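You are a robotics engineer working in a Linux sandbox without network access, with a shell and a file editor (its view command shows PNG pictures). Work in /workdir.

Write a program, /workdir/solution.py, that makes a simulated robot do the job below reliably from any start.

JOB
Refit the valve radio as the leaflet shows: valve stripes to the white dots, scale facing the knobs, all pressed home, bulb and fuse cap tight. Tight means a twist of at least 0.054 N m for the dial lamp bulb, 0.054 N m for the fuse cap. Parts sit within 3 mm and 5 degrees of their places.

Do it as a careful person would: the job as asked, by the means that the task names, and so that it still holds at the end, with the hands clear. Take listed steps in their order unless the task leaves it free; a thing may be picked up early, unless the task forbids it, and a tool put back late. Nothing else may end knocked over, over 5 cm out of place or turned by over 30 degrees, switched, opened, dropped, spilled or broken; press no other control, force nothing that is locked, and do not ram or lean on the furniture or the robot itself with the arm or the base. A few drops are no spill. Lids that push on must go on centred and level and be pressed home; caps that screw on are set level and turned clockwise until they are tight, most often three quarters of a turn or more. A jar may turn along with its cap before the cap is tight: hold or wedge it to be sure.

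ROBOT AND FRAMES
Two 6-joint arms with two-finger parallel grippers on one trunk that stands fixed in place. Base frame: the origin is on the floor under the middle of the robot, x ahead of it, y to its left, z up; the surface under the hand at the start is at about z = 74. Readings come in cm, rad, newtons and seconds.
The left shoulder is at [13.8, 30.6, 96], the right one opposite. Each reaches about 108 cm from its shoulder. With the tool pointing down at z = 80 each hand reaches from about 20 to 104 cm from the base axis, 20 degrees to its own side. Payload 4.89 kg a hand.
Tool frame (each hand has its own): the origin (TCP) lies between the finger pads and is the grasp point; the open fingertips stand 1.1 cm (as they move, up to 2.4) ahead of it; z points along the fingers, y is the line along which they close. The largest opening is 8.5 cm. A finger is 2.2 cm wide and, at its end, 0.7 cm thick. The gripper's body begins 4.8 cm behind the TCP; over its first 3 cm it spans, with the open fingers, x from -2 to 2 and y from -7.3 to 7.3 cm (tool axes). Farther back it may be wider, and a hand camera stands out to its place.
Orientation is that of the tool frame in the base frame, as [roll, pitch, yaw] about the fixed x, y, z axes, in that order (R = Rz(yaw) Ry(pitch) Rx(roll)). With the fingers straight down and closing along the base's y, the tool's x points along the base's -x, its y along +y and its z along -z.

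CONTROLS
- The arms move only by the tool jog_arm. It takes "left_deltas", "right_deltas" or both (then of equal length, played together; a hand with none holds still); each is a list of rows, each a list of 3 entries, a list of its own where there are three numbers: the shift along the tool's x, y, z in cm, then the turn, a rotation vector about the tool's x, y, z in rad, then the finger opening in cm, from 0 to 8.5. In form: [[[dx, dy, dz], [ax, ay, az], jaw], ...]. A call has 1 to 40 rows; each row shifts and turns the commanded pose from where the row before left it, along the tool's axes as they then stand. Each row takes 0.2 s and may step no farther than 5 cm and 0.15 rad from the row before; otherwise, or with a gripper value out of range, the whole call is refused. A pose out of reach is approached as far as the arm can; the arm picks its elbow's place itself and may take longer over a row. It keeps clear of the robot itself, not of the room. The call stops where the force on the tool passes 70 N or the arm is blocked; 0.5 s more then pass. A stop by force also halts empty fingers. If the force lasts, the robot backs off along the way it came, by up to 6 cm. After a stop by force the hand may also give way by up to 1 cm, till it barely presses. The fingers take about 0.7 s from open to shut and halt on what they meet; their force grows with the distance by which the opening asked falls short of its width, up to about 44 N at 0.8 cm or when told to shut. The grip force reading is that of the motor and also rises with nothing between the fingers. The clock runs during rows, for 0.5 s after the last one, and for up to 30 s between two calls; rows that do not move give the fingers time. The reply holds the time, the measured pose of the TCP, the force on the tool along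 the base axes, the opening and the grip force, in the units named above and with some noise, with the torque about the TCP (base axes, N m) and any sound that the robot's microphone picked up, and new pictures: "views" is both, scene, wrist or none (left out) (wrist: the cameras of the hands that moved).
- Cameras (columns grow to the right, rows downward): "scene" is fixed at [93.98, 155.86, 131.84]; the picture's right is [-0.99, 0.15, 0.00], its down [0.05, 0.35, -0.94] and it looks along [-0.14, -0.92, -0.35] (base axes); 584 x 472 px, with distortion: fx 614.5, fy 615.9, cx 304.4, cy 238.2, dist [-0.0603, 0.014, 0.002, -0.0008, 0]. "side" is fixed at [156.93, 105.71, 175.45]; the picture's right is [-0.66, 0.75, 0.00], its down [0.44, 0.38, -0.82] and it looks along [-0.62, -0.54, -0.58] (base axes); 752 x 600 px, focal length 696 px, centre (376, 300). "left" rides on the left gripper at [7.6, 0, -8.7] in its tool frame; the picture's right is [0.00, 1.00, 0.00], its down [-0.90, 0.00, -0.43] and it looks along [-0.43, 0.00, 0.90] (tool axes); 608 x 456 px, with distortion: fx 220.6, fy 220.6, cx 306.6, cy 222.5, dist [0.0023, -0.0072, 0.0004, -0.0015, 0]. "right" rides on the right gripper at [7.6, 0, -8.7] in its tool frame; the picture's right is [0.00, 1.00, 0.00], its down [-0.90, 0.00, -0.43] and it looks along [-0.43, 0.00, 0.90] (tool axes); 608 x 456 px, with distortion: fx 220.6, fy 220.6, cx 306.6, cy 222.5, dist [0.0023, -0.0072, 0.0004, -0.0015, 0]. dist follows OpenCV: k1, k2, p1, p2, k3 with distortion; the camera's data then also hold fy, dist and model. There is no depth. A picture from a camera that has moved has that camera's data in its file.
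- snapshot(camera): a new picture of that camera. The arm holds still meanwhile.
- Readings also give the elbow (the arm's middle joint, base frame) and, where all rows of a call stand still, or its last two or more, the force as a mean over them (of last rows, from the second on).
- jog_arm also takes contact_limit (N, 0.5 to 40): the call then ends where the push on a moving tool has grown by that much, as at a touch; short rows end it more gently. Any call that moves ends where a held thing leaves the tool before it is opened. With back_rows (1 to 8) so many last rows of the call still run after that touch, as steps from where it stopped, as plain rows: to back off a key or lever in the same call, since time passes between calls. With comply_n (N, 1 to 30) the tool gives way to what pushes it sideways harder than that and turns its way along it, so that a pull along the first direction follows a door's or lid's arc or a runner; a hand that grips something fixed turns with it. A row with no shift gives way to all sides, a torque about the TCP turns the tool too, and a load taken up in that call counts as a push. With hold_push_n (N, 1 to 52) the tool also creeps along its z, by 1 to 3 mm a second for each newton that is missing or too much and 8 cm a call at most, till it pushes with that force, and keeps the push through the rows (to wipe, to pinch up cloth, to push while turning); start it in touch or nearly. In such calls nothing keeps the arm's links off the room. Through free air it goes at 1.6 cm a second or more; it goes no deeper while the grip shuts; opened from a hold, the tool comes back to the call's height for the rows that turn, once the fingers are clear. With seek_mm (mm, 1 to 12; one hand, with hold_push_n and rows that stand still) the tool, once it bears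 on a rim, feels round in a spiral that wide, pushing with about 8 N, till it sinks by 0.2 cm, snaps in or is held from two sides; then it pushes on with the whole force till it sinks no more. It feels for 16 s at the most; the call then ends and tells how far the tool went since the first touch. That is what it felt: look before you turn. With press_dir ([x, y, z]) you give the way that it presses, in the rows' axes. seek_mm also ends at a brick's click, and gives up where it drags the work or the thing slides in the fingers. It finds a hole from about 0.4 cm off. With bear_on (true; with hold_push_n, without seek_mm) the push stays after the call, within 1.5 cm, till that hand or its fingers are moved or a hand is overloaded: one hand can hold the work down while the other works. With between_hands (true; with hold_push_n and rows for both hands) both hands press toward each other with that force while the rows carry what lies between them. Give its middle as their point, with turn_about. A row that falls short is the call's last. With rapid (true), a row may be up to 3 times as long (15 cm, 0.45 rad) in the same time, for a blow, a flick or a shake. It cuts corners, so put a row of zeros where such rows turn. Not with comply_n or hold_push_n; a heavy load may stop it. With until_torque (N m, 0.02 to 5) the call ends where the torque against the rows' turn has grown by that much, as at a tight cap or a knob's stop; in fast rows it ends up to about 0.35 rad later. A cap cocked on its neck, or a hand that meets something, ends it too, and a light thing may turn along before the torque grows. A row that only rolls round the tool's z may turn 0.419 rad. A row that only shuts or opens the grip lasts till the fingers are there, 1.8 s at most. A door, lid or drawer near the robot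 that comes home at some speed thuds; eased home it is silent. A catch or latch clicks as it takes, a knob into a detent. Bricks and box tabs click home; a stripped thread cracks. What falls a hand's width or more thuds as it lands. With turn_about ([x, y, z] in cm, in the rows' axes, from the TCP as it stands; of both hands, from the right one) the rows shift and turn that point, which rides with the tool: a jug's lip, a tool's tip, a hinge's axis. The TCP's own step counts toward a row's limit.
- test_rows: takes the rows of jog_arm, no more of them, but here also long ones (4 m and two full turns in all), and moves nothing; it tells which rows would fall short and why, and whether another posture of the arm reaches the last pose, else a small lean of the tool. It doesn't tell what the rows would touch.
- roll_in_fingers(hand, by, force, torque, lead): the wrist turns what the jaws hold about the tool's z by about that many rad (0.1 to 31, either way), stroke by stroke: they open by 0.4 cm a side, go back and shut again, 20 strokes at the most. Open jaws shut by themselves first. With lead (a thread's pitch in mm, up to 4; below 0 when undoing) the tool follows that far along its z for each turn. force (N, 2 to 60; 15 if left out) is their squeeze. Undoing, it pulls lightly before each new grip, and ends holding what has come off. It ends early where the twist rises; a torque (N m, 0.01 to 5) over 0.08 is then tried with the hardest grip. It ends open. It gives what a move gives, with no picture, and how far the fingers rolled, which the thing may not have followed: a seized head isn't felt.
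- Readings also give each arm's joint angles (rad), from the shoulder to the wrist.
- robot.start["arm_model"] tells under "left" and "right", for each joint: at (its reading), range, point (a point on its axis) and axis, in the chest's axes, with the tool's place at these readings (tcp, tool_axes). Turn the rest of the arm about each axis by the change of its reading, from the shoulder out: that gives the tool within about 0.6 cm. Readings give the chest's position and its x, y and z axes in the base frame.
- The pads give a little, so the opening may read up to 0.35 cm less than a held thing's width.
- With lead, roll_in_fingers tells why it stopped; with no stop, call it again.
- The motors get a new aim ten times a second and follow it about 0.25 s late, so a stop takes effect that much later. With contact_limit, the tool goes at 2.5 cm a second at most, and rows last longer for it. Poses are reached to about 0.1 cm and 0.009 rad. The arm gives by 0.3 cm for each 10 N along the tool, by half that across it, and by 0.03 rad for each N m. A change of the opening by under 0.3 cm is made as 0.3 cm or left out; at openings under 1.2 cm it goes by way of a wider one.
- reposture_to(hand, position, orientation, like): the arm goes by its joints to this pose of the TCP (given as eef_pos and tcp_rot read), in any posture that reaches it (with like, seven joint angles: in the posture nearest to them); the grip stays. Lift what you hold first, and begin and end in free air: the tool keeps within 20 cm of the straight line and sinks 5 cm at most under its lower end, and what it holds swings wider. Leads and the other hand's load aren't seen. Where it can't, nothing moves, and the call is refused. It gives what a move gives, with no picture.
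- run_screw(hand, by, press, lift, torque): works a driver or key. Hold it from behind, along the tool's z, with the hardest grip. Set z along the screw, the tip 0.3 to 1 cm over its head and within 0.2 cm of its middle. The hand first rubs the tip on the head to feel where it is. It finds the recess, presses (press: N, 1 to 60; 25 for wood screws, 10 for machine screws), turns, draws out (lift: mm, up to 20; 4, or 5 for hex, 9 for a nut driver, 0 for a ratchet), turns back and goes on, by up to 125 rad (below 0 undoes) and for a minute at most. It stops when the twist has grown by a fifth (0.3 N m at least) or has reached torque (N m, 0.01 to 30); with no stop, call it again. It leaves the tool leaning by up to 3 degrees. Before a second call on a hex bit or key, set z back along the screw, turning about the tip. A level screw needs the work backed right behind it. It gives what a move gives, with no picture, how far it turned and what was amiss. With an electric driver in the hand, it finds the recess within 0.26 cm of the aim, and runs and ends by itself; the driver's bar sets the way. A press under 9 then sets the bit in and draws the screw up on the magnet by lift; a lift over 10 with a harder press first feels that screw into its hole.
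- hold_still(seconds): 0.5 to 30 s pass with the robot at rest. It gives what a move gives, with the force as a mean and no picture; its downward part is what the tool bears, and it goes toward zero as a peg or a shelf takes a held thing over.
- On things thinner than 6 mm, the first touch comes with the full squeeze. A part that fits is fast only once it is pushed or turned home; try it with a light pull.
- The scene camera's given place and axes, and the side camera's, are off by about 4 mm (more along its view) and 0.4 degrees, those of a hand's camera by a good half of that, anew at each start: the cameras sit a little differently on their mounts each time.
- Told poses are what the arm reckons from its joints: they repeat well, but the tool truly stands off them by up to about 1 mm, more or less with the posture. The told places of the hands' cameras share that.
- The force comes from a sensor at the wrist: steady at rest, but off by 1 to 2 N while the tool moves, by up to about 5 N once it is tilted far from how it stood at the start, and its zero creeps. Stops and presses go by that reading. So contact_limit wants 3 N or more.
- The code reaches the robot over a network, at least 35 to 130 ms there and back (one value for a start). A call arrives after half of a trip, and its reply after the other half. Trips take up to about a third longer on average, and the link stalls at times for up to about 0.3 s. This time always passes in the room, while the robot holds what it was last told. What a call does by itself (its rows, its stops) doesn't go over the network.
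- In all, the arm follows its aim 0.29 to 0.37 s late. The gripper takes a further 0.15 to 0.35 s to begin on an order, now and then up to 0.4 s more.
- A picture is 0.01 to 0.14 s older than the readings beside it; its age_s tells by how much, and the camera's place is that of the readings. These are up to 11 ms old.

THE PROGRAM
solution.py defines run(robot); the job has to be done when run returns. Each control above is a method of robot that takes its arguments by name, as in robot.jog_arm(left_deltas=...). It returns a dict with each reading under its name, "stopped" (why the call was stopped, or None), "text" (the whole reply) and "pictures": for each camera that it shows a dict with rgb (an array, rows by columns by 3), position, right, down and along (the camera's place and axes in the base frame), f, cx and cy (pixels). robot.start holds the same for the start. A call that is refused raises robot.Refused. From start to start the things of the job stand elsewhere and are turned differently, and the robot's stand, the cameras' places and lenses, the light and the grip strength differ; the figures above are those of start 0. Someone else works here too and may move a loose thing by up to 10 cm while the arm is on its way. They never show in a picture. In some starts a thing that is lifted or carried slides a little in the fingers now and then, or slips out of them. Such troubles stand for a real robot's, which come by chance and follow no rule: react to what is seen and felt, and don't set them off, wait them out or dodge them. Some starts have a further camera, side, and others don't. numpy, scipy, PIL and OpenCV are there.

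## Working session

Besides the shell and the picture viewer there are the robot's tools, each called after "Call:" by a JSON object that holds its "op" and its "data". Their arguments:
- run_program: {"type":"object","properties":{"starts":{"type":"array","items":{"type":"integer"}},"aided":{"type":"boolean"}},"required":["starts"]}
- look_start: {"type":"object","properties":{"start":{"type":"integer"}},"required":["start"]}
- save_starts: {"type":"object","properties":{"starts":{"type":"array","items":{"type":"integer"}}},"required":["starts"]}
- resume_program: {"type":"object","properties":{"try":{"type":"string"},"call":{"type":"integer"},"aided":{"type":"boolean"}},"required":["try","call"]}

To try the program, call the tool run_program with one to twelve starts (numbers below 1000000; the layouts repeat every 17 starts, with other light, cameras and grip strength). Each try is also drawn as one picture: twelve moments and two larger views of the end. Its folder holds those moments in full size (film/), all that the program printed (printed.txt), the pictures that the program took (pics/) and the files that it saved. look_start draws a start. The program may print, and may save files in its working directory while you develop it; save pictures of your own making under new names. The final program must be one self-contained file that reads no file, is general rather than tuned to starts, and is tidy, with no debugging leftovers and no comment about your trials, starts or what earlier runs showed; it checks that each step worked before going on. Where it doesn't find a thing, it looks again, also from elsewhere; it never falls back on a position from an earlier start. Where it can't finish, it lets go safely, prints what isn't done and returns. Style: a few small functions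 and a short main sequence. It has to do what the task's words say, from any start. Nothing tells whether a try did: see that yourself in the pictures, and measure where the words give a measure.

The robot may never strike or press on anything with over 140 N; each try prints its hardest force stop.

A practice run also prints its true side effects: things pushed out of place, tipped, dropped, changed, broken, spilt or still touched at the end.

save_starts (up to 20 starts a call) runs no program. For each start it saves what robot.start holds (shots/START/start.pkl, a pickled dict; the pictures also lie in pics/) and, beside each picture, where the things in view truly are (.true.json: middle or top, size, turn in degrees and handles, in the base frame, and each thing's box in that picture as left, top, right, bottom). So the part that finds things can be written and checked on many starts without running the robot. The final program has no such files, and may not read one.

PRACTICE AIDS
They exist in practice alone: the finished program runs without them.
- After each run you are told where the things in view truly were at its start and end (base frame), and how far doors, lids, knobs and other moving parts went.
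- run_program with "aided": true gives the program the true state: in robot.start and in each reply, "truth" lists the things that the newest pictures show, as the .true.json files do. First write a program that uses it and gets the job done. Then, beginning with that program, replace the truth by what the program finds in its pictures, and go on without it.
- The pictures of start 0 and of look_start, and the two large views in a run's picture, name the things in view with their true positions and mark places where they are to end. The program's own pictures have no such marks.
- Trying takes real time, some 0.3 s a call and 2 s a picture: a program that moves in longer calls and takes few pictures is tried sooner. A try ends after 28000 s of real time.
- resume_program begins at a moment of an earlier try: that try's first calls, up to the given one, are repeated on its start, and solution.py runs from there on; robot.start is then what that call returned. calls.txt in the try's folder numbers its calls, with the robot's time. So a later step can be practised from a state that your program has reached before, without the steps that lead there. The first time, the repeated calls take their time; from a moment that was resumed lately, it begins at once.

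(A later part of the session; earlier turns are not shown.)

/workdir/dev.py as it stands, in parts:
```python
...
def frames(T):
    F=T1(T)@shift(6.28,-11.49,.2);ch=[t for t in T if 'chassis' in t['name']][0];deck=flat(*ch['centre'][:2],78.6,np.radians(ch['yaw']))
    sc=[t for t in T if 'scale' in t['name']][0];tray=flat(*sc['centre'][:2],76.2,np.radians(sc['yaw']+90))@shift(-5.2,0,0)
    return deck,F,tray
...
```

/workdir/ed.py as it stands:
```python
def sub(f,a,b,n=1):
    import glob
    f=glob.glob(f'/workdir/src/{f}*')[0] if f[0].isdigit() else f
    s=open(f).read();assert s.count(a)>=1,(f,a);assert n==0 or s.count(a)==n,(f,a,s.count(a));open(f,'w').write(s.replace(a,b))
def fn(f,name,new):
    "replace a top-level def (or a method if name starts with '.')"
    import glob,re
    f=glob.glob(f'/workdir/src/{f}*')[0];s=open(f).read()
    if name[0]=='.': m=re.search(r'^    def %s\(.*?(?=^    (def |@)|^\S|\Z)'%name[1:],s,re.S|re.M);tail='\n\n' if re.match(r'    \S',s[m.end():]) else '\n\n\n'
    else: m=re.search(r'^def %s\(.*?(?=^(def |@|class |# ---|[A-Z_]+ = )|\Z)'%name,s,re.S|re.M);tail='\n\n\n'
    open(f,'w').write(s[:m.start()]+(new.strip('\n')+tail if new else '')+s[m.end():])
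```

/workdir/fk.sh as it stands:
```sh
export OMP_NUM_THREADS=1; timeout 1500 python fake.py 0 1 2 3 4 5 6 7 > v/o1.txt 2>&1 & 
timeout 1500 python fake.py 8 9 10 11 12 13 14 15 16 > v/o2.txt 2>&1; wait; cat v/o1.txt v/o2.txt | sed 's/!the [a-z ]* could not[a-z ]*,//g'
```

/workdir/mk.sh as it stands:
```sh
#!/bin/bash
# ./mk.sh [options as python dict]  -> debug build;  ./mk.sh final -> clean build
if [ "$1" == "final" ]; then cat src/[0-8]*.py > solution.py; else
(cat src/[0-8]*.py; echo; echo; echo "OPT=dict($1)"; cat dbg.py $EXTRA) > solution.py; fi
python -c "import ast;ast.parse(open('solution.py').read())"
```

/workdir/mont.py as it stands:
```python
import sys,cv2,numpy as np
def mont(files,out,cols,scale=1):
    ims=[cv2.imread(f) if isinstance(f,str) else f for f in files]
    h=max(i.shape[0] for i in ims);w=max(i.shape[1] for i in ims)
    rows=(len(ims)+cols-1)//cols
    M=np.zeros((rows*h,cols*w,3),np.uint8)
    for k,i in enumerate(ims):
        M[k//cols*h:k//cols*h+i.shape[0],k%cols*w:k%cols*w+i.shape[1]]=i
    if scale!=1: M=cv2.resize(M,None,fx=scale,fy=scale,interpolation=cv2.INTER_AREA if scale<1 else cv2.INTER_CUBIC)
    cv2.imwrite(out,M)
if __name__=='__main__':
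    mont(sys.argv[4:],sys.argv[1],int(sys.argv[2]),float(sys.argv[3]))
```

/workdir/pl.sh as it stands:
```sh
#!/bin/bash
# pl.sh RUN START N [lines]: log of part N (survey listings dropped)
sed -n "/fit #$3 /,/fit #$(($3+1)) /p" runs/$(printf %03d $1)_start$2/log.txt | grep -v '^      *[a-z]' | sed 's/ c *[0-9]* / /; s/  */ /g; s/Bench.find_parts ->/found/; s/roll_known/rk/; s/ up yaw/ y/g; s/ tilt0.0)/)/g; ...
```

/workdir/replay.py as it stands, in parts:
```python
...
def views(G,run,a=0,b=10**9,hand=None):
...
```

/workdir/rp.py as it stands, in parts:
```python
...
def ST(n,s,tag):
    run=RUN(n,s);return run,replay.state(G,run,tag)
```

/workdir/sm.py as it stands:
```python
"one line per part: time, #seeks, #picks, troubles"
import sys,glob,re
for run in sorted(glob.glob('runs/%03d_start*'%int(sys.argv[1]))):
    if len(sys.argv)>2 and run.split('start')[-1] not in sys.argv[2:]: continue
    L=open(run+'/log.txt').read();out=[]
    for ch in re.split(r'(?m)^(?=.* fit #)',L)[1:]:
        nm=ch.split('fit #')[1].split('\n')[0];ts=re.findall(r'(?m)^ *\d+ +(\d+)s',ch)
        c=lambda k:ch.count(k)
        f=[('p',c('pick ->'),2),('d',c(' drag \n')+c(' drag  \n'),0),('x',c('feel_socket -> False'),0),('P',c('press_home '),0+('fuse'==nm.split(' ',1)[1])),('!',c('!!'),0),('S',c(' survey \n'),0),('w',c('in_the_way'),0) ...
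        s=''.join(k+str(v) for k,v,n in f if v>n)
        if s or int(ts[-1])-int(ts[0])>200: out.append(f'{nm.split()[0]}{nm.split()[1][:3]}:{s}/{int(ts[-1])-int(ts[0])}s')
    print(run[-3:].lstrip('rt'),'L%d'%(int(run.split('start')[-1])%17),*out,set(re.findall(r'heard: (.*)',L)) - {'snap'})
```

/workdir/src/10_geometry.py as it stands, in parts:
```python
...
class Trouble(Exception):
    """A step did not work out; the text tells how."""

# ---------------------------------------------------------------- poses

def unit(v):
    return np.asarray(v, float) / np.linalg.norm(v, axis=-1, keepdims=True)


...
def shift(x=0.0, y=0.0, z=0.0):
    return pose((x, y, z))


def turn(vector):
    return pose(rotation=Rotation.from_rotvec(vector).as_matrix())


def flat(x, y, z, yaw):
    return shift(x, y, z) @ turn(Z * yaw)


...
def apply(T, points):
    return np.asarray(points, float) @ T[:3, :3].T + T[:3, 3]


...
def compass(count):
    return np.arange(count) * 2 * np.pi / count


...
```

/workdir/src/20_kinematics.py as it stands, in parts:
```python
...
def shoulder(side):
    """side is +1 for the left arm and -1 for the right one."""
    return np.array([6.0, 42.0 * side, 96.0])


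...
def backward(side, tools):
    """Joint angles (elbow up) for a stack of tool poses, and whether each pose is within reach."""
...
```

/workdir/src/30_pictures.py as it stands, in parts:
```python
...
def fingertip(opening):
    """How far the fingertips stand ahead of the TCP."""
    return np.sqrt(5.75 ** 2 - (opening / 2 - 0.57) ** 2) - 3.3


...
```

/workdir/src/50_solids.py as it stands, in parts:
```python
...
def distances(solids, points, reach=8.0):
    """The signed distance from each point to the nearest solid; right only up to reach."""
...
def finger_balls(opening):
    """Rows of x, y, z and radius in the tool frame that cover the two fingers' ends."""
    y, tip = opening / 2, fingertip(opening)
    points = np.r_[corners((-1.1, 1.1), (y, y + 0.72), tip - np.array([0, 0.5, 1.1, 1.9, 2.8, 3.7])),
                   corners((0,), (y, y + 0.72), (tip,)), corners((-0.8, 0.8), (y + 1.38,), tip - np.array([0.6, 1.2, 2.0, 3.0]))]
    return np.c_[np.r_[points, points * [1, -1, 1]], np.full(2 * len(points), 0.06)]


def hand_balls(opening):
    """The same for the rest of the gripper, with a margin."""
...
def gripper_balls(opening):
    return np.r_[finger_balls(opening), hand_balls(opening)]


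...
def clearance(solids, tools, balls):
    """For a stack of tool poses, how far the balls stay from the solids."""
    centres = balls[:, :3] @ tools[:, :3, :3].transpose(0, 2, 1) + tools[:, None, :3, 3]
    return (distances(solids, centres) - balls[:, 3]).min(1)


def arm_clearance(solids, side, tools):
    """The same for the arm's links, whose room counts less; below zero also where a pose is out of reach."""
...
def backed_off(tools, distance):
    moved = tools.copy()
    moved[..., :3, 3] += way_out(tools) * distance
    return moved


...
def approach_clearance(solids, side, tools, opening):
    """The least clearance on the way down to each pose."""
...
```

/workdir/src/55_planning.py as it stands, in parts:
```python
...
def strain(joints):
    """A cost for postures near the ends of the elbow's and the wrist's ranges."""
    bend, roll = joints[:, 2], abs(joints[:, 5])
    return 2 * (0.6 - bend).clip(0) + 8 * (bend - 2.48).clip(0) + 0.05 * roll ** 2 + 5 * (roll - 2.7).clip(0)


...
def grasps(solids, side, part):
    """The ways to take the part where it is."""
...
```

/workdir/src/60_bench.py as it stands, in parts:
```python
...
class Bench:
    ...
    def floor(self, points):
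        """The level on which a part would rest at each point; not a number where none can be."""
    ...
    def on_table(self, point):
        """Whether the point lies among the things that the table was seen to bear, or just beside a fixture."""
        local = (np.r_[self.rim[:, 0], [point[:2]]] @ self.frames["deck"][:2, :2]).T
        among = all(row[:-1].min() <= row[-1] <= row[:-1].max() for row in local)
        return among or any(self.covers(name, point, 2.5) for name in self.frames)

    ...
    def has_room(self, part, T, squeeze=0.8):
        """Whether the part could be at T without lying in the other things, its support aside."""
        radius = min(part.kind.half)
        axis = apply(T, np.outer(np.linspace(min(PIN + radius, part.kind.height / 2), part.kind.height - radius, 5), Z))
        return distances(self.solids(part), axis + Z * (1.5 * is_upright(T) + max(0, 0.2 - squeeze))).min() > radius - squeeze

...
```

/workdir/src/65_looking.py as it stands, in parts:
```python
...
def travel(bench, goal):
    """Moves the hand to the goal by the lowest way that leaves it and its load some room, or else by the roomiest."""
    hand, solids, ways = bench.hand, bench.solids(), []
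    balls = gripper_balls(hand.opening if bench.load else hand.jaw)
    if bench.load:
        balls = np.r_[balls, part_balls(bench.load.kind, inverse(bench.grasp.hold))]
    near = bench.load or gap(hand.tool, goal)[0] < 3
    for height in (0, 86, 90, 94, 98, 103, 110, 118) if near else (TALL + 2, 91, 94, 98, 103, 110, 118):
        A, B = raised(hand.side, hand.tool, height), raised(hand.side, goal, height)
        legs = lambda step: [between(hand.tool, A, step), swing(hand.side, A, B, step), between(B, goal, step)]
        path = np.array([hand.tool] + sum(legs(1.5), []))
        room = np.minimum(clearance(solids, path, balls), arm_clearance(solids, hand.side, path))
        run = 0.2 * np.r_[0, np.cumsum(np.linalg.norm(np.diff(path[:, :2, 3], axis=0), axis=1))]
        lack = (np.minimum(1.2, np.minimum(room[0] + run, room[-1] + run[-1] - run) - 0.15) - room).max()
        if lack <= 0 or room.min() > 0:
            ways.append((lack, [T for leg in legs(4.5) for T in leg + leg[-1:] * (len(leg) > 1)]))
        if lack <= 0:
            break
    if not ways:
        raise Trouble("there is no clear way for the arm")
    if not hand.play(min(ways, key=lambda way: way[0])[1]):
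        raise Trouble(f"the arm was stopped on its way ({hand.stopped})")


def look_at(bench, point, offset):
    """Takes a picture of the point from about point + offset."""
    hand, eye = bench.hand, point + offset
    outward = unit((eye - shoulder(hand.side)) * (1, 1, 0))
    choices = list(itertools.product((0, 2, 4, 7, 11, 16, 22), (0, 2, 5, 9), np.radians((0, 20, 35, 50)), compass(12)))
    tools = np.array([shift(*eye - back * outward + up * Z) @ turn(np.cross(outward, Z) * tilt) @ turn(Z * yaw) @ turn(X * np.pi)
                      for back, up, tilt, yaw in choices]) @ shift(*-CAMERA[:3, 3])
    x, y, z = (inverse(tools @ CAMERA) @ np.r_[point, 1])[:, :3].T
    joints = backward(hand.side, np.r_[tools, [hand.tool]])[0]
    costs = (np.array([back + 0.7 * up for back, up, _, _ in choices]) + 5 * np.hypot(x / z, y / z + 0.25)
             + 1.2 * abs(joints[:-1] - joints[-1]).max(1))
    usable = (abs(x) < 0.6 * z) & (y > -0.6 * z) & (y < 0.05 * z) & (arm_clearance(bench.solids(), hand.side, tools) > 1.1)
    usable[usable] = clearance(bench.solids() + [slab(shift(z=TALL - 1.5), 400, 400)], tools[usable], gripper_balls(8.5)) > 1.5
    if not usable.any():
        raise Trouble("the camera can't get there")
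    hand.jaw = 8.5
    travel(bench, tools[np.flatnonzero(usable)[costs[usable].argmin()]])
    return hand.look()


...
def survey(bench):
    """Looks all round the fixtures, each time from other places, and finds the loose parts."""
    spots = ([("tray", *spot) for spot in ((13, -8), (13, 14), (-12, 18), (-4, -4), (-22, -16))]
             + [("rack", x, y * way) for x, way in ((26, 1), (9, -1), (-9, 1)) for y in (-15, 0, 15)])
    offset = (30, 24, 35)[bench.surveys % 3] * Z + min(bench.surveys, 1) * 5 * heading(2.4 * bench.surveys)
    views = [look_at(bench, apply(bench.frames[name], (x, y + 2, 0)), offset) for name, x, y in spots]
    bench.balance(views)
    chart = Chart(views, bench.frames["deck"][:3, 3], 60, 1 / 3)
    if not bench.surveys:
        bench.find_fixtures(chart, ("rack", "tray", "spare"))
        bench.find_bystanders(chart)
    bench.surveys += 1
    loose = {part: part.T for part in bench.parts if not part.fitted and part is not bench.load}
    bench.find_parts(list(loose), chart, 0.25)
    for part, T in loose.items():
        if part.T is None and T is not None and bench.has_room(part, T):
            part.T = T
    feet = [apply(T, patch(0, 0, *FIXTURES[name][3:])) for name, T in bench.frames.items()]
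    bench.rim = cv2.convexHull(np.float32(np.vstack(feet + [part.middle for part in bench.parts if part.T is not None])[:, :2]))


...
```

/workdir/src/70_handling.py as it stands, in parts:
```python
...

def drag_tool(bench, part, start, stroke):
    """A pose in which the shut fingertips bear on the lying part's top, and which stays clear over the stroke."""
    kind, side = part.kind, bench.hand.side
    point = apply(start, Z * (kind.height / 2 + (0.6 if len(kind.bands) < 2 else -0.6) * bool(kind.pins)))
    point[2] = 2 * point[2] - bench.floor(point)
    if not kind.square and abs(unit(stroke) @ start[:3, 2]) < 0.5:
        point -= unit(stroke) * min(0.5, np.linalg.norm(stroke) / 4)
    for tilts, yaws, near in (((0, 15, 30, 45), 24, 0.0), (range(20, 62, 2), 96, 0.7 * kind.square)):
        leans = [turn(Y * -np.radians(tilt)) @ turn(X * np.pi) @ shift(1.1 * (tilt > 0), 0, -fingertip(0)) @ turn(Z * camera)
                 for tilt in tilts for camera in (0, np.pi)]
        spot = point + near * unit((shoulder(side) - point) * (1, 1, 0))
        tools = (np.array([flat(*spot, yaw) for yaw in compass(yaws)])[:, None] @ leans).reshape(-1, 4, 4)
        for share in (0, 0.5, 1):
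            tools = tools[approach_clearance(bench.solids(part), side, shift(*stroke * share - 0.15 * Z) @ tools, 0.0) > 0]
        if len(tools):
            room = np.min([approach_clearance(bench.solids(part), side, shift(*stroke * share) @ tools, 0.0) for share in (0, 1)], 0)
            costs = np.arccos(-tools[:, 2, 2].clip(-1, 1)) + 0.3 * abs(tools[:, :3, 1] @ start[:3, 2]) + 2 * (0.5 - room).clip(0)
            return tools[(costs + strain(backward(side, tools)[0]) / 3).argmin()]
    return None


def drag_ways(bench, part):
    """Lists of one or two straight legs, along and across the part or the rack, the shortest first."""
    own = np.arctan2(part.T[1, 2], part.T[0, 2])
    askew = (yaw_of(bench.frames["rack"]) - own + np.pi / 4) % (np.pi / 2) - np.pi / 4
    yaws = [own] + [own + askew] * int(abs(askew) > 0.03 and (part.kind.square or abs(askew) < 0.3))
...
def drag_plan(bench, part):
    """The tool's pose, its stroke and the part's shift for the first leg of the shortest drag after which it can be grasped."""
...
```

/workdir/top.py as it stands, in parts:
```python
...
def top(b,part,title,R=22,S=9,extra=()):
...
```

```bash
cd /workdir; cat > e.py <<'EOF'
from ed import *
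fn('70','drag_tool','''
def drag_tool(bench, part, start, stroke):
    """A pose in which the shut fingertips bear on the lying part's top, and which stays clear over the stroke.

    Where the part's middle is out of reach, its end nearest to the shoulder will do."""
    kind, side, solids = part.kind, bench.hand.side, bench.solids(part)
    low, high = kind.bands[0][1:] if kind.bands else (0, kind.height)
    points = apply(start, np.outer([(low + high) / 2 + 0.4 * (len(kind.bands) > 1), low + 0.7, high - 0.7], Z))
    points[:, 2] = 2 * points[:, 2] - bench.floor(points[0])
    if not kind.square and abs(unit(stroke) @ start[:3, 2]) < 0.5:
        points = points[:1] - unit(stroke) * min(0.5, np.linalg.norm(stroke) / 4)
    inward = 0.7 * kind.square * unit((shoulder(side) - points[0]) * (1, 1, 0))
    nearest = min(points, key=lambda point: np.linalg.norm(point - shoulder(side)))
    for spot, tilts, yaws in ((points[0], (0, 15, 30, 45), 24), (points[0] + inward, range(20, 62, 2), 96), (nearest + inward, range(30, 70, 2), 96)):
        leans = [turn(Y * -np.radians(tilt)) @ turn(X * np.pi) @ shift(1.1 * (tilt > 0), 0, -fingertip(0)) @ turn(Z * camera)
                 for tilt in tilts for camera in (0, np.pi)]
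        tools = (np.array([flat(*spot, yaw) for yaw in compass(yaws)])[:, None] @ leans).reshape(-1, 4, 4)
        for share in (0, 0.5, 1):
            tools = tools[approach_clearance(solids, side, shift(*stroke * share - 0.15 * Z) @ tools, 0.0) > 0]
        if len(tools):
            room = np.min([approach_clearance(solids, side, shift(*stroke * share) @ tools, 0.0) for share in (0, 1)], 0)
            costs = np.arccos(-tools[:, 2, 2].clip(-1, 1)) + 0.3 * abs(tools[:, :3, 1] @ start[:3, 2]) + 2 * (0.5 - room).clip(0)
            return tools[(costs + strain(backward(side, tools)[0]) / 3).argmin()]
    return None
''')
sub('65','''    views = [look_at(bench, apply(bench.frames[name], (x, y + 2, 0)), offset) for name, x, y in spots]
''','''    views = []
    for name, x, y in spots:
        with contextlib.suppress(OutOfReach):
            views.append(look_at(bench, apply(bench.frames[name], (x, y + 2, 0)), offset))
''')
sub('65','raise Trouble("the camera can\'t get there")','raise OutOfReach("the camera can\'t get there")')
sub('65','raise Trouble("there is no clear way for the arm")','raise OutOfReach("there is no clear way for the arm")')
sub('10','''

# ---------------------------------------------------------------- poses''','''

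class OutOfReach(Trouble):
    """The arm can't get there, and has not moved."""


# ---------------------------------------------------------------- poses''')
EOF
python e.py; cat > t.py <<'EOF'
from rp import *
run,b=ST(32,70,'n261')
p=b.parts[4];print(P(p.T),np.linalg.norm(p.middle-shoulder(b.hand.side)), p.middle, p.T[:3,2], unit(shoulder(1)-p.middle))
t=time.time();r=drag_plan(b,p);print(r and (r[0].round(2),r[1:]),time.time()-t)
EOF
./mk.sh "upto=19"; python t.py 2>&1 | tail; W=200 ./pl.sh 32 70 4 30
```

```text
(111.82 45.80 75.53 ax30 el0) 110.92142297079039 [114.87  47.55  75.53] [0.87 0.5  0.  ] [-0.98 -0.05  0.18]
 261    0s c 53 drag_plan -> None
None 52.50012946128845
 243 398s fit #4 capacitor
 247 404s found capacitor (104.69 46.20 75.53 ax-3 el0) r1.00 err[ 0.11 -0.08 0.03] tyaw-3.0 ttilt90
 247 404s pin_roll -> 182 -> (104.69 46.20 75.53 ax-3 el0)
 247 404s inspect -> (104.69 46.20 75.53 ax-3 el0) rk True err[ 0.11 -0.08 0.03] tyaw-3.0 ttilt90
 247 404s next_move -> 0 options; None seat=True
 247 404s drag_plan -> (array([ 1.5 , -0.08, 0. ]), array([ 1.5 , -0.08, 0. ]))
 247 404s drag 
 251 418s !! drag the fingertips did not find it
 257 428s found capacitor (111.83 45.84 75.53 ax30 el0) r0.85 err[ 0.1 -0.02 -0.07] tyaw-61.0 ttilt90
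 261 434s found capacitor (111.82 45.80 75.53 ax30 el0) r1.00 err[ 0.07 -0.05 -0.07] tyaw-61.0 ttilt90
 261 434s pin_roll -> 60 -> (111.82 45.80 75.53 ax30 el0)
 261 434s inspect -> (111.82 45.80 75.53 ax30 el0) rk True err[ 0.07 -0.05 -0.07] tyaw-61.0 ttilt90
 261 434s next_move -> 0 options; None seat=True
 261 434s drag_plan -> None
 261 434s in_the_way -> rectifier
 265 464s found rectifier (98.38 46.61 75.10 y-135) r0.82 err[ 0.08 -0.09 0.04] tyaw-45.0 ttilt0
 267 469s stripe_roll -> 356 -> (98.40 46.62 75.10 y-139)
 267 469s inspect -> (98.40 46.62 75.10 y-139) rk True err[ 0.1 -0.08 0.04] tyaw-45.0 ttilt0
 267 469s next_move -> 660 options; tilt15 z6.0 x0.3 w2.98 sl0.7 c0.6 goal(83.35 52.71 75.10 y-135) seat=False
 269 475s close_in -> True (98.39 46.62 75.10 y-139) err[ 0.09 -0.08 0.04] tyaw-45.0 ttilt0
 277 487s pick -> True open 2.94
 279 490s stripe_roll -> None
 279 490s measure_load -> dh [-0. 0.01 0.01] [ 0.15 -0.02 -0. ] deck [-0.05 0.04 0. ] err[ 0.08 -0.03 -0.01] tyaw-41.0 ttilt1
 279 490s set_in ('(83.31 52.76 75.10 y-135)', [1.3, 1.7, 3.0, 3.0])
 300 514s ease_down -> height 0.02 lever [ 1.67 -1.67] at [83.05 52.74 81.12]
 300 514s ease_down -> height 0.03 lever [ 0.65 -0.32] at [83.05 52.74 81.12]
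 306 524s found capacitor (111.82 45.83 75.53 ax29 el0) r1.00 err[ 0.09 -0.05 -0.07] tyaw-61.0 ttilt90
 306 524s pin_roll -> 1 -> (111.82 45.83 75.53 ax29 el0)
 306 524s inspect -> (111.82 45.83 75.53 ax29 el0) rk True err[ 0.09 -0.05 -0.07] tyaw-61.0 ttilt90
 306 524s next_move -> 0 options; None seat=True
```

```bash
cd /workdir; cat > t.py <<'EOF'
from rp import *
run,b=ST(32,70,'n261')
p=b.parts[4];ax=p.T[:3,2]
for L in (1.5,3,5,7,10):
    t=time.time();r=drag_tool(b,p,p.T,-L*ax);print(L,r is not None and (r[:3,3],np.degrees(np.arccos(-r[2,2]))),round(time.time()-t,1))
solids=b.solids(p)
for L in (3,5,7,10,13,16,19):
  for a in (0,):
    q=replace(p,T=shift(*-L*ax)@p.T);t=time.time();g=grasps(solids,1,q);print(L,b.has_room(p,q.T,.3),b.on_table(q.middle),len(g),[x.slack for x in g][:5],round(time.time()-t,2))
from top import *
EOF
python t.py 2>&1 | tail -20; cat top.py
```

```text
1.5 False 0.1
3 False 0.1
5 False 0.1
7 False 0.1
10 False 0.1
3 True True 3 [0.7, 0.7, 0.7] 0.24
5 True True 6 [0.7, 0.7, 0.7, 0.7, 0.7] 0.08
7 True True 8 [0.7, 0.7, 0.7, 0.7, 0.7] 0.11
10 True True 7 [0.7, 0.7, 0.7, 0.7, 0.7] 0.12
13 True True 7 [0.7, 0.4, 0.4, 0.2, 0.7] 0.14
16 True True 7 [0.4, 0.2, 0.2, 0.2, 0.4] 0.12
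19 False True 4 [0.2, 0.7, 0.4, 0.2] 0.09
from rp import *
def top(b,part,title,R=22,S=9,extra=()):
    c=part.middle if hasattr(part,'middle') else part;im=np.full((2*R*S,2*R*S,3),90,'u1')
    px=lambda p:np.round(np.stack([(c[1]-p[...,1]+R)*S,(c[0]-p[...,0]+R)*S],-1)).astype(np.int32)
    for T,half,r in sorted(b.solids(),key=lambda s:s[0][2,3]+s[1][2]):
        pts=apply(T,corners(*[(-h,h) for h in half])) if not r or r<half[0]-.01 else apply(T,lathe([(-half[2],r),(half[2],r)]))
        z=pts[:,2].max();col=(int(np.clip(120+(z-76)*12,0,255)),160,int(np.clip(220-(z-76)*12,0,255)))
        h=cv2.convexHull(px(pts));cv2.fillPoly(im,[h],col);cv2.polylines(im,[h],1,(0,0,0))
    for p in b.parts:
        if p.T is not None and not p.fitted:
            cv2.line(im,tuple(px(p.middle).tolist()),tuple(px(p.T[:3,3]).tolist()),(0,0,255) if p is part else (0,0,0),2);cv2.putText(im,p.name[:4],tuple(px(p.middle).tolist()),0,.4,(255,255,255))
    if b.rim is not None: cv2.polylines(im,[px(b.rim[:,0])],1,(0,255,0))
    for r in (92,106): cv2.circle(im,tuple(px(shoulder(b.hand.side)).tolist()),r*S,(255,255,0))
    for pts in extra:
        for u in px(pts): cv2.circle(im,tuple(u.tolist()),1,(0,255,255),-1)
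    return label(im,title)
if __name__=='__main__':
    import re
    ims=[]
    for run in sorted(glob.glob('runs/029_start*')+glob.glob('runs/030_start*')):
        L=open(run+'/log.txt').read().split('\n');seen=set()
        for j,l in enumerate(L):
            if 'fit #' in l: i=int(l.split('fit #')[1].split()[0])
            if 'drag_plan -> None' in l and i not in seen:
                seen.add(i);n=int(l.split()[0])
                tag=max(t for t in (int(f.split('_n')[-1][:-4]) for f in glob.glob(run+'/state_n*.pkl')) if t<=n)
                b=replay.state(G,run,'n%d'%tag);p=b.parts[i]
                print(run,tag,i,p.name,P(p.T),L[j-1][:100])
                if p.T is not None: ims.append(top(b,p,f'{run[-2:]} {tag} {p.name}'))
    while len(ims)%4: ims.append(ims[0]*0)
    cv2.imwrite('v/a.png',np.vstack([np.hstack(ims[k:k+4]) for k in range(0,len(ims),4)]))
```

```bash
cd /workdir; cat > t.py <<'EOF'
from rp import *
run,b=ST(32,70,'n261')
p=b.parts[4];ax=p.T[:3,2];solids=b.solids(p)
for z in (1.5,2.0,2.5):
  spot=apply(p.T,Z*z);spot[2]=77.06;print(z,np.linalg.norm((spot-shoulder(1))[:2]))
  for tilt in range(40,76,4):
    leans = [turn(Y * -np.radians(tilt)) @ turn(X * np.pi) @ shift(1.1, 0, -fingertip(0)) @ turn(Z * camera) for camera in (0, np.pi)]
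    tools = (np.array([flat(*spot, yaw) for yaw in compass(96)])[:, None] @ leans).reshape(-1, 4, 4)
    ok=backward(1,tools)[1];ok2=backward(1,backed_off(tools,6))[1];ok3=backward(1,backed_off(tools,3))[1]
    print(tilt,ok.sum(),(ok&ok3).sum(),(ok&ok2).sum(),approach_clearance(solids,1,tools[ok],0.).round(2)[:6],arm_clearance(solids,1,tools[ok]).round(2)[:6] if ok.any() else '')
EOF
python t.py 2>&1 | tail -40
```

```text
1.5 107.2135605324056
40 0 0 0 [] 
44 5 5 5 [ 0.06 -3.6  -3.05  0.12 -3.2 ] [1.36 1.36 1.19 1.36 1.36]
48 13 13 13 [-3.84 -3.16 -2.25 -1.32 -0.21  0.79] [ 1.09  0.7   0.33  0.02 -0.21  1.36]
52 18 18 18 [-4.01 -3.21 -2.27 -0.52 -0.9  -1.11] [ 0.85  0.38 -0.08 -0.52 -0.9  -1.11]
56 20 20 20 [-4.11 -3.23 -2.28 -0.71 -1.23 -1.71] [ 0.37  0.21 -0.19 -0.71 -1.23 -1.71]
60 20 20 20 [-0.31 -0.54 -0.68 -0.73 -1.26 -1.79] [-0.31 -0.54 -0.68 -0.73 -1.26 -1.79]
64 18 18 18 [-0.92 -1.13 -1.43 -1.53 -1.52 -1.79] [-0.92 -1.13 -1.43 -1.53 -1.52 -1.79]
68 15 15 15 [-1.71 -1.72 -1.72 -1.94 -2.27 -2.31] [-1.71 -1.72 -1.72 -1.94 -2.27 -2.31]
72 12 12 12 [-2.5  -2.5  -2.5  -2.49 -2.48 -2.58] [-2.5  -2.5  -2.5  -2.49 -2.48 -2.58]
2.0 107.65793235191693
40 0 0 0 [] 
44 0 0 0 [] 
48 10 10 10 [-3.4  -3.1  -2.31 -1.42  0.79 -1.14] [1.19 0.79 0.43 0.11 1.36 1.36]
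52 13 13 13 [-3.58 -3.21 -2.37 -0.43 -0.79  0.63] [ 0.94  0.47  0.01 -0.43 -0.79  1.36]
56 16 16 16 [-3.68 -3.28 -2.4  -0.63 -1.13 -1.53] [ 0.48  0.29 -0.12 -0.63 -1.13 -1.53]
60 16 16 16 [-3.71 -0.43 -0.61 -0.71 -1.2  -1.68] [-0.17 -0.43 -0.61 -0.71 -1.2  -1.68]
64 15 15 15 [-0.91 -0.96 -1.28 -1.5  -1.52 -1.79] [-0.91 -0.96 -1.28 -1.5  -1.52 -1.79]
68 13 13 13 [-1.7  -1.71 -1.71 -1.75 -2.08 -2.31] [-1.7  -1.71 -1.71 -1.75 -2.08 -2.31]
72 9 9 9 [-2.48 -2.49 -2.49 -2.48 -2.45 -2.42] [-2.48 -2.49 -2.49 -2.48 -2.45 -2.42]
2.5 108.10279013302126
40 0 0 0 [] 
44 0 0 0 [] 
48 0 0 0 [] 
52 10 10 10 [-3.09 -3.01 -2.35 -0.31  0.67 -0.78] [ 1.04  0.57  0.12 -0.31  1.36  1.36]
56 13 13 13 [-3.19 -3.1  -2.4  -0.53 -1.    0.24] [ 0.59  0.38 -0.02 -0.53 -1.    0.85]
60 13 13 13 [-3.22 -0.3  -0.52 -0.66 -1.1  -0.55] [-0.11 -0.3  -0.52 -0.66 -1.1   0.05]
64 12 12 12 [-0.9  -0.91 -1.12 -1.4  -1.52 -0.75] [-0.9  -0.91 -1.12 -1.4  -1.52 -0.75]
68 10 10 10 [-1.68 -1.69 -1.69 -1.68 -1.89 -1.6 ] [-1.68 -1.69 -1.69 -1.68 -1.89 -1.6 ]
72 6 6 6 [-2.46 -2.47 -2.46 -2.45 -2.42 -2.45] [-2.46 -2.47 -2.46 -2.45 -2.42 -2.45]
```

```bash
cd /workdir; cat > t.py <<'EOF'
from top import *
run,b=ST(32,70,'n261')
p=b.parts[4];ax=p.T[:3,2];solids=b.solids(p)
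print(b.floor(p.middle))
spot=apply(p.T,Z*2.0);spot[2]=77.06
leans = [turn(Y * -np.radians(tilt)) @ turn(X * np.pi) @ shift(1.1, 0, -fingertip(0)) @ turn(Z * camera) for tilt in range(30,70,2) for camera in (0, np.pi)]
tools = (np.array([flat(*spot, yaw) for yaw in compass(96)])[:, None] @ leans).reshape(-1, 4, 4)
tools=tools[approach_clearance(solids,1,tools,0.)>0]
for L in (0,.75,1.5,3):
    T=shift(*-L*ax-.15*Z)@tools
    print(L,approach_clearance(solids,1,T,0.).round(2),arm_clearance(solids,1,T).round(2),backward(1,T)[0].round(2)[:3])
cv2.imwrite('v/a.png',top(b,p,'70',R=35,S=8,extra=[apply(tools[0],gripper_balls(0)[:,:3])]))
EOF
python t.py 2>&1 | tail -40
```

```text
74.0
0 [0.23 0.69 0.39 0.12 0.95 0.56 0.18 0.79 0.6  0.17 0.38 0.19 0.34 0.11] [1.35 1.25 0.85 0.45 1.36 1.36 1.16 1.36 1.36 1.36 1.36 1.36 1.36 1.36] [[-0.2   1.6   0.12  2.51  1.42  3.  ]
 [-0.28  1.63  0.14  2.61  1.09  2.75]
 [-0.29  1.62  0.18  2.68  1.07  2.77]]
0.75 [-1.    0.02 -0.3  -0.58  0.33 -0.08 -0.48  0.04 -0.13 -0.44 -0.36 -0.55 -0.37 -0.6 ] [-1.    1.21  0.82  0.42  1.36  1.36  1.14  1.36  1.36  1.36  1.36  1.36  1.36  1.36] [[-0.2   1.52  0.28  2.6   1.43  3.  ]
 [-0.28  1.55  0.3   2.7   1.09  2.75]
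 [-0.28  1.56  0.32  2.75  1.07  2.77]]
1.5 [-1.   -0.63 -0.96 -1.26 -0.34 -0.68 -1.09 -0.71 -0.88 -1.04 -1.09 -1.29 -1.05 -1.28] [-1.    1.19  0.79  0.39  1.36  1.36  1.11  1.36  1.36  1.36  1.36  1.36  1.36  1.32] [[-0.2   1.47  0.38  2.65  1.43  3.  ]
 [-0.28  1.51  0.4   2.75  1.09  2.76]
 [-0.28  1.51  0.41  2.8   1.08  2.77]]
3 [-1.   -1.74 -2.12 -2.46 -1.81 -1.91 -2.07 -2.21 -2.38 -2.53 -2.51 -2.73 -2.24 -2.47] [-1.    1.15  0.76  0.36  1.36  1.36  1.08  1.36  1.36  1.21  1.36  1.36  1.28  1.16] [[-0.19  1.41  0.53  2.73  1.43  3.01]
 [-0.27  1.44  0.54  2.83  1.1   2.76]
 [-0.28  1.45  0.55  2.88  1.08  2.77]]
```

View /workdir/v/a.png

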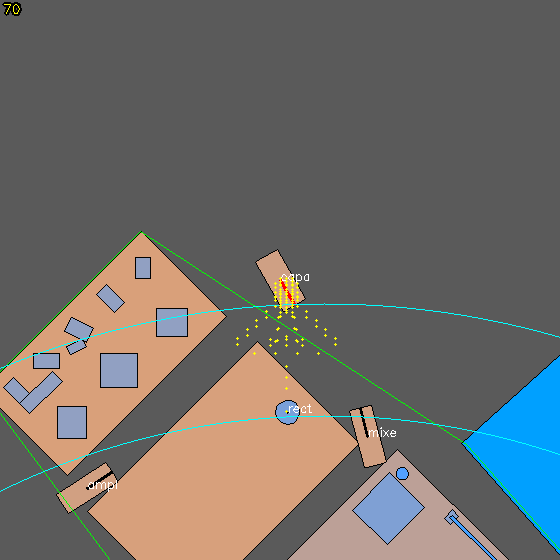

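```bash
cd /workdir; cat > t.py <<'EOF'
from rp import *
run,b=ST(32,70,'n306')
p=b.parts[4]
t=time.time();r=drag_plan(b,p);print(r and (r[0].round(2),r[1:]),time.time()-t)
EOF
python t.py 2>&1 | tail; bash fk.sh
```

```text
 306    0s c 46 drag_plan -> None
None 44.95350885391235
Still running in the background as job /tmp/bash_jobs.1000/a097d6155592 (pid 11972).
```

```bash
cd /workdir; cat > t.py <<'EOF'
from top import *
run,b=ST(32,70,'n306')
p=b.parts[4];ax=p.T[:3,2];solids=b.solids(p)
spot=apply(p.T,Z*2.0);spot[2]=77.06
leans = [turn(Y * -np.radians(tilt)) @ turn(X * np.pi) @ shift(1.1, 0, -fingertip(0)) @ turn(Z * camera) for tilt in range(30,70,2) for camera in (0, np.pi)]
tools = (np.array([flat(*spot, yaw) for yaw in compass(96)])[:, None] @ leans).reshape(-1, 4, 4)
tools=tools[approach_clearance(solids,1,tools,0.)>0]
print(np.degrees(np.arccos(-tools[:,2,2])).round(), tools[:,2,0].round(1))
for L in (0,.75,1.5,3):
    T=shift(*-L*ax-.15*Z)@tools
    print(L,approach_clearance(solids,1,T,0.).round(2),clearance(solids,T,finger_balls(0)).round(2),clearance(solids,T,hand_balls(0)).round(2),sep='\n')
T=shift(*-3*ax-.15*Z)@tools[1];B=gripper_balls(0);d=distances(solids,apply(T,B[:,:3]))-B[:,3];print(B[d.argmin()],apply(T,B[d.argmin(),:3]),d.min())
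print([(q.name,P(q.T)) for q in b.parts if q.T is not None and not q.fitted and np.linalg.norm(q.middle-p.middle)<30])
EOF
python t.py 2>&1 | tail -40
```

```text
[46. 46. 46. 48. 48. 48. 48. 46. 46. 48. 48.] [ 0.7 -0.7 -0.7  0.7 -0.7  0.7 -0.7  0.7 -0.7  0.7 -0.7]
0
[ 0.27  0.27 -1.    0.07  0.07  0.02  0.02 -1.   -1.    0.05  0.05]
[2.85 2.85 2.85 2.85 2.85 2.85 2.85 2.85 2.85 2.85 2.85]
[2.8  1.23 1.23 2.8  0.73 2.8  0.73 2.8  1.23 2.8  0.73]
0.75
[-1.    0.18 -0.06 -0.03 -0.03 -0.07 -0.07  0.29  0.29 -0.07 -0.07]
[2.85 2.85 2.85 2.85 2.85 2.85 2.85 2.85 2.85 2.85 2.85]
[2.8  1.23 1.23 2.8  0.73 2.8  0.73 2.8  1.23 2.8  0.73]
1.5
[-1.    0.   -0.23 -0.1  -0.1  -0.13 -0.13  0.21  0.21 -0.16 -0.16]
[2.85 2.85 2.85 2.85 2.85 2.85 2.85 2.85 2.85 2.85 2.85]
[2.8  1.23 1.23 2.8  0.73 2.8  0.73 2.8  1.23 2.8  0.73]
3
[-1.   -0.29 -0.5  -0.14 -0.14 -0.16 -0.16 -0.   -0.   -0.25 -0.25]
[2.85 2.85 2.85 2.85 2.85 2.85 2.85 2.85 2.85 2.85 2.85]
[2.8  1.23 1.23 2.8  0.73 2.8  0.73 2.8  1.23 2.8  0.73]
[  8.4   0.  -10.2   2.8] [96.8  45.34 80.43] 1.226577949523926
[('capacitor', '(111.82 45.83 75.53 ax29 el0)'), ('mixer', '(98.87 37.56 75.49 ax-165 el-2)')]
```

```bash
cat /tmp/bash_jobs.1000/a097d6155592/stdout
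```

```text
 306    0s c 46 drag_plan -> None
None 44.95350885391235
0 aer:30 coi:90,30 coi:50 cap:90,50,0 bul:60,s1.5 det:30,0 out:50,0 rec:drag2,130,50,0 mix:90,50,0 amp:60,0 plu:90,50 fus:0,s2.6 t669 cpu61
UNREACHABLE ROW [106.23  42.18  80.49]
UNREACHABLE ROW [106.23  42.18  83.49]
1 aer:30 coi:90,50 coi:75,40 cap:30,0 bul:90,60,s1.5 out:50,0 rec:mix30,drag3,drag1,drag2,90,30,0 amp:60,0 plu:50 fus:0,s2.6 t660 cpu46
2 aer:30 coi:40 cap:drag2,drag2,130,40,0 bul:90,60,s1.5 det:60,0 out:30,0 rec:15 mix:drag2,90,30,0 amp:30,0 plu:30 fus:0,s2.6 t630 cpu70
3 aer:40 coi:15 coi:50 cap:40,0 bul:60,s1.5 det:90,60,0 out:60,0 rec:110,60,0 mix:60,0 amp:50,0 plu:drag2,60 fus:0,s2.6 t596 cpu72
4 aer:30 coi:90,50 coi:50 cap:40,0 bul:90,60,s1.5 out:drag3,110,30,0 rec:110,60,0 mix:drag1,130,30,0 amp:50,0 plu:30 fus:0,s2.6 t657 cpu58
5 aer:40 sca:15 coi:60 coi:75,30 cap:50,15 bul:scr0,75,60,s1.5 det:60,15 out:60,0 rec:130,30,0 mix:60,15 amp:drag2,75,60,15 scr:15 scr:15 plu:drag1,drag3,90,50 fus:0,s2.0 kno:15 t706 cpu105
6 aer:30 coi:50 coi:90,50 cap:50,0 bul:60,s1.5 det:60,0 out:15 rec:drag2,130,40,0 mix:drag1,90,50,0 amp:145,50,0 plu:drag10,drag5,90,30 fus:0,s2.6 t676 cpu67
7 aer:30 coi:130,60 coi:drag3,90,50 cap:50,0 bul:90,60,s1.5 det:60,0 out:30,0 rec:130,60,15 mix:30,0 amp:90,30,0 plu:130,40 fus:0,s2.6 t735 cpu56
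8 aer:30 coi:40 coi:60,0 cap:110,50,0 bul:60,s1.5 out:60,0 rec:50,0 mix:90,30,0 amp:130,30,0 plu:50 fus:0,s2.6 t616 cpu55
9 aer:40 sca:15 coi:60 coi:50 cap:drag2,75,30,15 bul:90,60,s1.1 det:60,15 out:60,15 rec:15 mix:40,15 amp:15 scr:15 plu:60,15 fus:0,s2.0 kno:15 t582 cpu77
10 aer:30 coi:40 coi:90,50 cap:130,30,0 bul:60,s1.5 det:drag7,drag2,90,50,0 out:15 rec:110,40,0 mix:40,0 amp:90,30,0 plu:30 fus:0,s2.6 t675 cpu62
11 aer:30 coi:90,50 coi:110,50 cap:60,0 bul:90,60,s1.5 det:60,0 out:110,40,0 rec:130,40,0 mix:60,0 amp:90,30,0 plu:75,50 fus:0,s2.6 t708 cpu58
12 aer:30 coi:60 coi:90,40 cap:40,0 bul:60,s1.5 out:drag1,60,50,0 rec:110,30,0 mix:60,0 amp:50,0 fus:0,s2.6 t604 cpu47
13 aer:30 coi:90,30 coi:30 cap:50,0 bul:60,s1.5 det:drag2,drag2,drag1,50,0 out:drag7,50,0 rec:15 mix:90,40,0 amp:60,0 plu:50 fus:0,s2.6 t645 cpu38
14 aer:30 coi:30 coi:90,30 cap:30,0 bul:60,s1.5 det:30,0 out:drag2,drag10,130,50,0 rec:60,0 mix:60,0 amp:90,30,0 plu:drag2,90,30 fus:0,s2.6 t679 cpu49
15 aer:30 coi:90,40 coi:40 cap:130,30,0 bul:det60,60,s1.5 out:60,0 rec:110,40,0 plu:90,40 fus:0,s2.6 t586 cpu50
16 aer:30 coi:60 coi:90,50 cap:90,50,0 bul:60,s1.5 det:40,0 out:50,0 rec:110,40,0 mix:30,0 amp:90,50,0 plu:50 fus:0,s2.6 t650 cpu55
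```

```bash
cd /workdir; for f in runs/0{29,30,31,32}_start*/log.txt; do awk -v f=$f '/fit #/{p=$0; sub(/.*fit /,"",p)} /pick tilt/{n++; g=$0; sub(/.*pick /,"",g); t=$2} /slipped/{print f, "pick",n, p, $2, "picked", t, substr(g,1,40)}' $f; done; for d in runs/0{29,30,31,32}_start*; do grep -c 'pick tilt' $d/log.txt; done | xargs; ls runs/032_start73; cat runs/032_start73/printed.txt | tail -8
```

```text
runs/029_start48/log.txt pick 8 #6 detector 1118s picked 1098s tilt60 z4.8 x2.1 w2.64 sl0.2 c6.8 goal(8
runs/029_start48/log.txt pick 11 #7 output 2128s picked 1356s tilt130 z5.0 x2.1 w2.94 sl0.4 c10.5 goal
33 32 27 2 44 26 31 38 27 25 27 20 2 1 1 2 4 2 0 2 29 30 56 33 27 25 30 31 33 30 28 32 26 31 27 29
calls.txt
film
film.png
log.pkl
log.txt
opt.txt
pics
printed.txt
solution.py
state_00.pkl
state_01.pkl
state_02.pkl
state_03.pkl
state_04.pkl
state_05.pkl
state_06.pkl
state_07.pkl
state_08.pkl
state_09.pkl
state_10.pkl
state_11.pkl
state_12.pkl
state_13.pkl
state_14.pkl
state_15.pkl
state_16.pkl
state_17.pkl
state_18.pkl
state_end.pkl
state_i1029.pkl
state_i1067.pkl
state_i1107.pkl
state_i1161.pkl
state_i1171.pkl
state_i1181.pkl
state_i1191.pkl
state_i1219.pkl
state_i1293.pkl
state_i1311.pkl
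state_i1377.pkl
state_i1387.pkl
state_i1391.pkl
state_i1429.pkl
state_i1466.pkl
state_i176.pkl
state_i233.pkl
state_i262.pkl
state_i337.pkl
state_i379.pkl
state_i417.pkl
state_i447.pkl
state_i525.pkl
state_i53.pkl
state_i552.pkl
state_i593.pkl
state_i623.pkl
state_i660.pkl
state_i697.pkl
state_i728.pkl
state_i763.pkl
state_i802.pkl
state_i840.pkl
state_i875.pkl
state_i917.pkl
state_i948.pkl
state_i99.pkl
state_i990.pkl
state_m1012.pkl
state_m1047.pkl
state_m1080.pkl
state_m1125.pkl
state_m117.pkl
state_m1237.pkl
state_m1403.pkl
state_m1441.pkl
state_m1484.pkl
state_m191.pkl
state_m280.pkl
state_m355.pkl
state_m397.pkl
state_m462.pkl
state_m537.pkl
state_m574.pkl
state_m641.pkl
state_m680.pkl
state_m71.pkl
state_m744.pkl
state_m785.pkl
state_m817.pkl
state_m859.pkl
state_m966.pkl
state_n103.pkl
state_n1033.pkl
state_n1071.pkl
state_n1111.pkl
state_n1165.pkl
state_n1175.pkl
state_n1185.pkl
state_n1195.pkl
state_n1223.pkl
state_n1297.pkl
state_n1395.pkl
state_n1433.pkl
state_n1470.pkl
state_n180.pkl
state_n237.pkl
state_n266.pkl
state_n341.pkl
state_n383.pkl
state_n421.pkl
state_n451.pkl
state_n529.pkl
state_n560.pkl
state_n57.pkl
state_n597.pkl
state_n627.pkl
state_n668.pkl
state_n701.pkl
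state_n732.pkl
state_n771.pkl
state_n806.pkl
state_n848.pkl
state_n911.pkl
state_n921.pkl
state_n952.pkl
state_n998.pkl
fuse cap: the arm was stopped on its way (stopped in row 9 (right hand): the held thing left the tool; the commanded pose is now the measured one)
fuse cap: it does not show clearly
fuse cap: the camera can't get there
fuse cap: the camera can't get there
failed ['fuse cap']
calls 1504 time 2767.4 cpu 190
```

```bash
cd /workdir; for f in runs/0{29,30,31,32}_start*/log.txt; do awk -v f=$f '/fit #/{p=$0; sub(/.*fit /,"",p)} /pick tilt/{n++; g=$0; sub(/.*pick /,"",g); t=$2} /left the tool|slipped/{print substr(f,6,11), "pick",n, p, $2, "picked", t, substr(g,1,30)}' $f; done; for d in runs/0{29,31,32}_start*; do echo $d $(grep -ci 'slid\|slip' $d/printed.txt); done | xargs; grep -h "heard" runs/032_start*/log.txt | sed 's/.*heard/heard/' | sed 's/[0-9.]* s//g' | sort | uniq -c | sort -rn | head; python sm.py 32 2>&1 | tail -40
```

```text
029_start48 pick 8 #6 detector 1118s picked 1098s tilt60 z4.8 x2.1 w2.64 sl0.2 c
029_start48 pick 11 #7 output 2128s picked 1356s tilt130 z5.0 x2.1 w2.94 sl0.4 
031_start61 pick 8 #4 capacitor 665s picked 650s tilt0 z5.4 x0.0 w3.06 sl0.7 c-
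031_start61 pick 16 #7 output 1562s picked 1491s tilt15 z6.1 x0.1 w2.94 sl0.7 c
032_start73 pick 28 #15 fuse cap 2473s picked 2456s tilt0 z2.9 x0.0 w2.22 sl0.7 c-
032_start82 pick 26 #14 plug 2335s picked 2317s tilt30 z4.1 x1.3 w2.74 sl0.7 c
runs/029_start34 0 runs/029_start35 0 runs/029_start36 0 runs/029_start37 0 runs/029_start38 0 runs/029_start42 0 runs/029_start43 0 runs/029_start45 0 runs/029_start46 0 runs/029_start47 0 runs/029_start48 1 runs/029_start49 0 runs/031_start56 0 runs/031_start57 0 runs/031_start58 0 runs/031_start61 0 runs/032_start69 0 runs/032_start70 0 runs/032_start72 0 runs/032_start73 0 runs/032_start75 0 runs/032_start76 0 runs/032_start77 0 runs/032_start79 0 runs/032_start81 0 runs/032_start82 0 runs/032_start83 0 runs/032_start84 0
    180 heard:nap
      1 heard: thud
      1 heard: pop
69 L1 1sca:P1e3/124s 5bul:/282s 8rec:p3d1w1/240s 14plu:P1/78s set()
70 L2 1sca:P1/111s 4cap:d3!1S1w7/487s 5bul:/275s 14plu:P1/74s set()
72 L4 1sca:P1e3/131s 3coi:P1!1/132s 5bul:/282s 7out:p3d1/226s 8rec:p3/191s 9mix:p3d1/221s 15fus:/201s set()
73 L5 1sca:P1/104s 2coi:P1/90s 3coi:x6/256s 5bul:/272s 7out:p3/187s 8rec:p3/191s 10amp:p3d1S1/266s 14plu:d3x2P1/281s 15fus:!5S5/163s {'thud'}
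75 L7 1sca:P1/107s 2coi:P1/205s 3coi:d1P1!1/214s 4cap:p4P2!1/328s 5bul:d1/259s 8rec:p3/197s 10amp:p3/211s 14plu:P1/222s 15fus:/208s set()
76 L8 1sca:P1e6/169s 2coi:P1/168s 4cap:p3/179s 5bul:!1/329s 9mix:p3/197s 10amp:p3/174s 12scr:P1/99s set()
77 L9 1sca:P1/107s 4cap:p3d1x1/249s 5bul:/328s 6det:p3/182s 9mix:p3/222s 10amp:P1/116s 14plu:e5/654s 15fus:/201s {'pop'}
79 L11 1sca:P1/112s 5bul:!4S12/667s 7out:p3/174s 8rec:p3/188s 10amp:p3S1/240s set()
81 L13 1sca:P1/106s 2coi:P1/204s 3coi:P1/347s 5bul:/242s 6det:d3/211s 7out:d1/144s 9mix:p3d1/197s 14plu:P1/80s set()
82 L14 1sca:P2!4S1/397s 5bul:/268s 6det:!1/172s 7out:p3d1/218s 10amp:p3/191s 14plu:p3d2P1!1/227s set()
83 L15 1sca:P1/108s 4cap:p3d1/221s 5bul:/235s 8rec:p3/198s 14plu:P1/125s set()
84 L16 1sca:P1/112s 4cap:p3/174s 5bul:/233s 8rec:p3/198s 10amp:p3/212s 14plu:P1/85s set()
```

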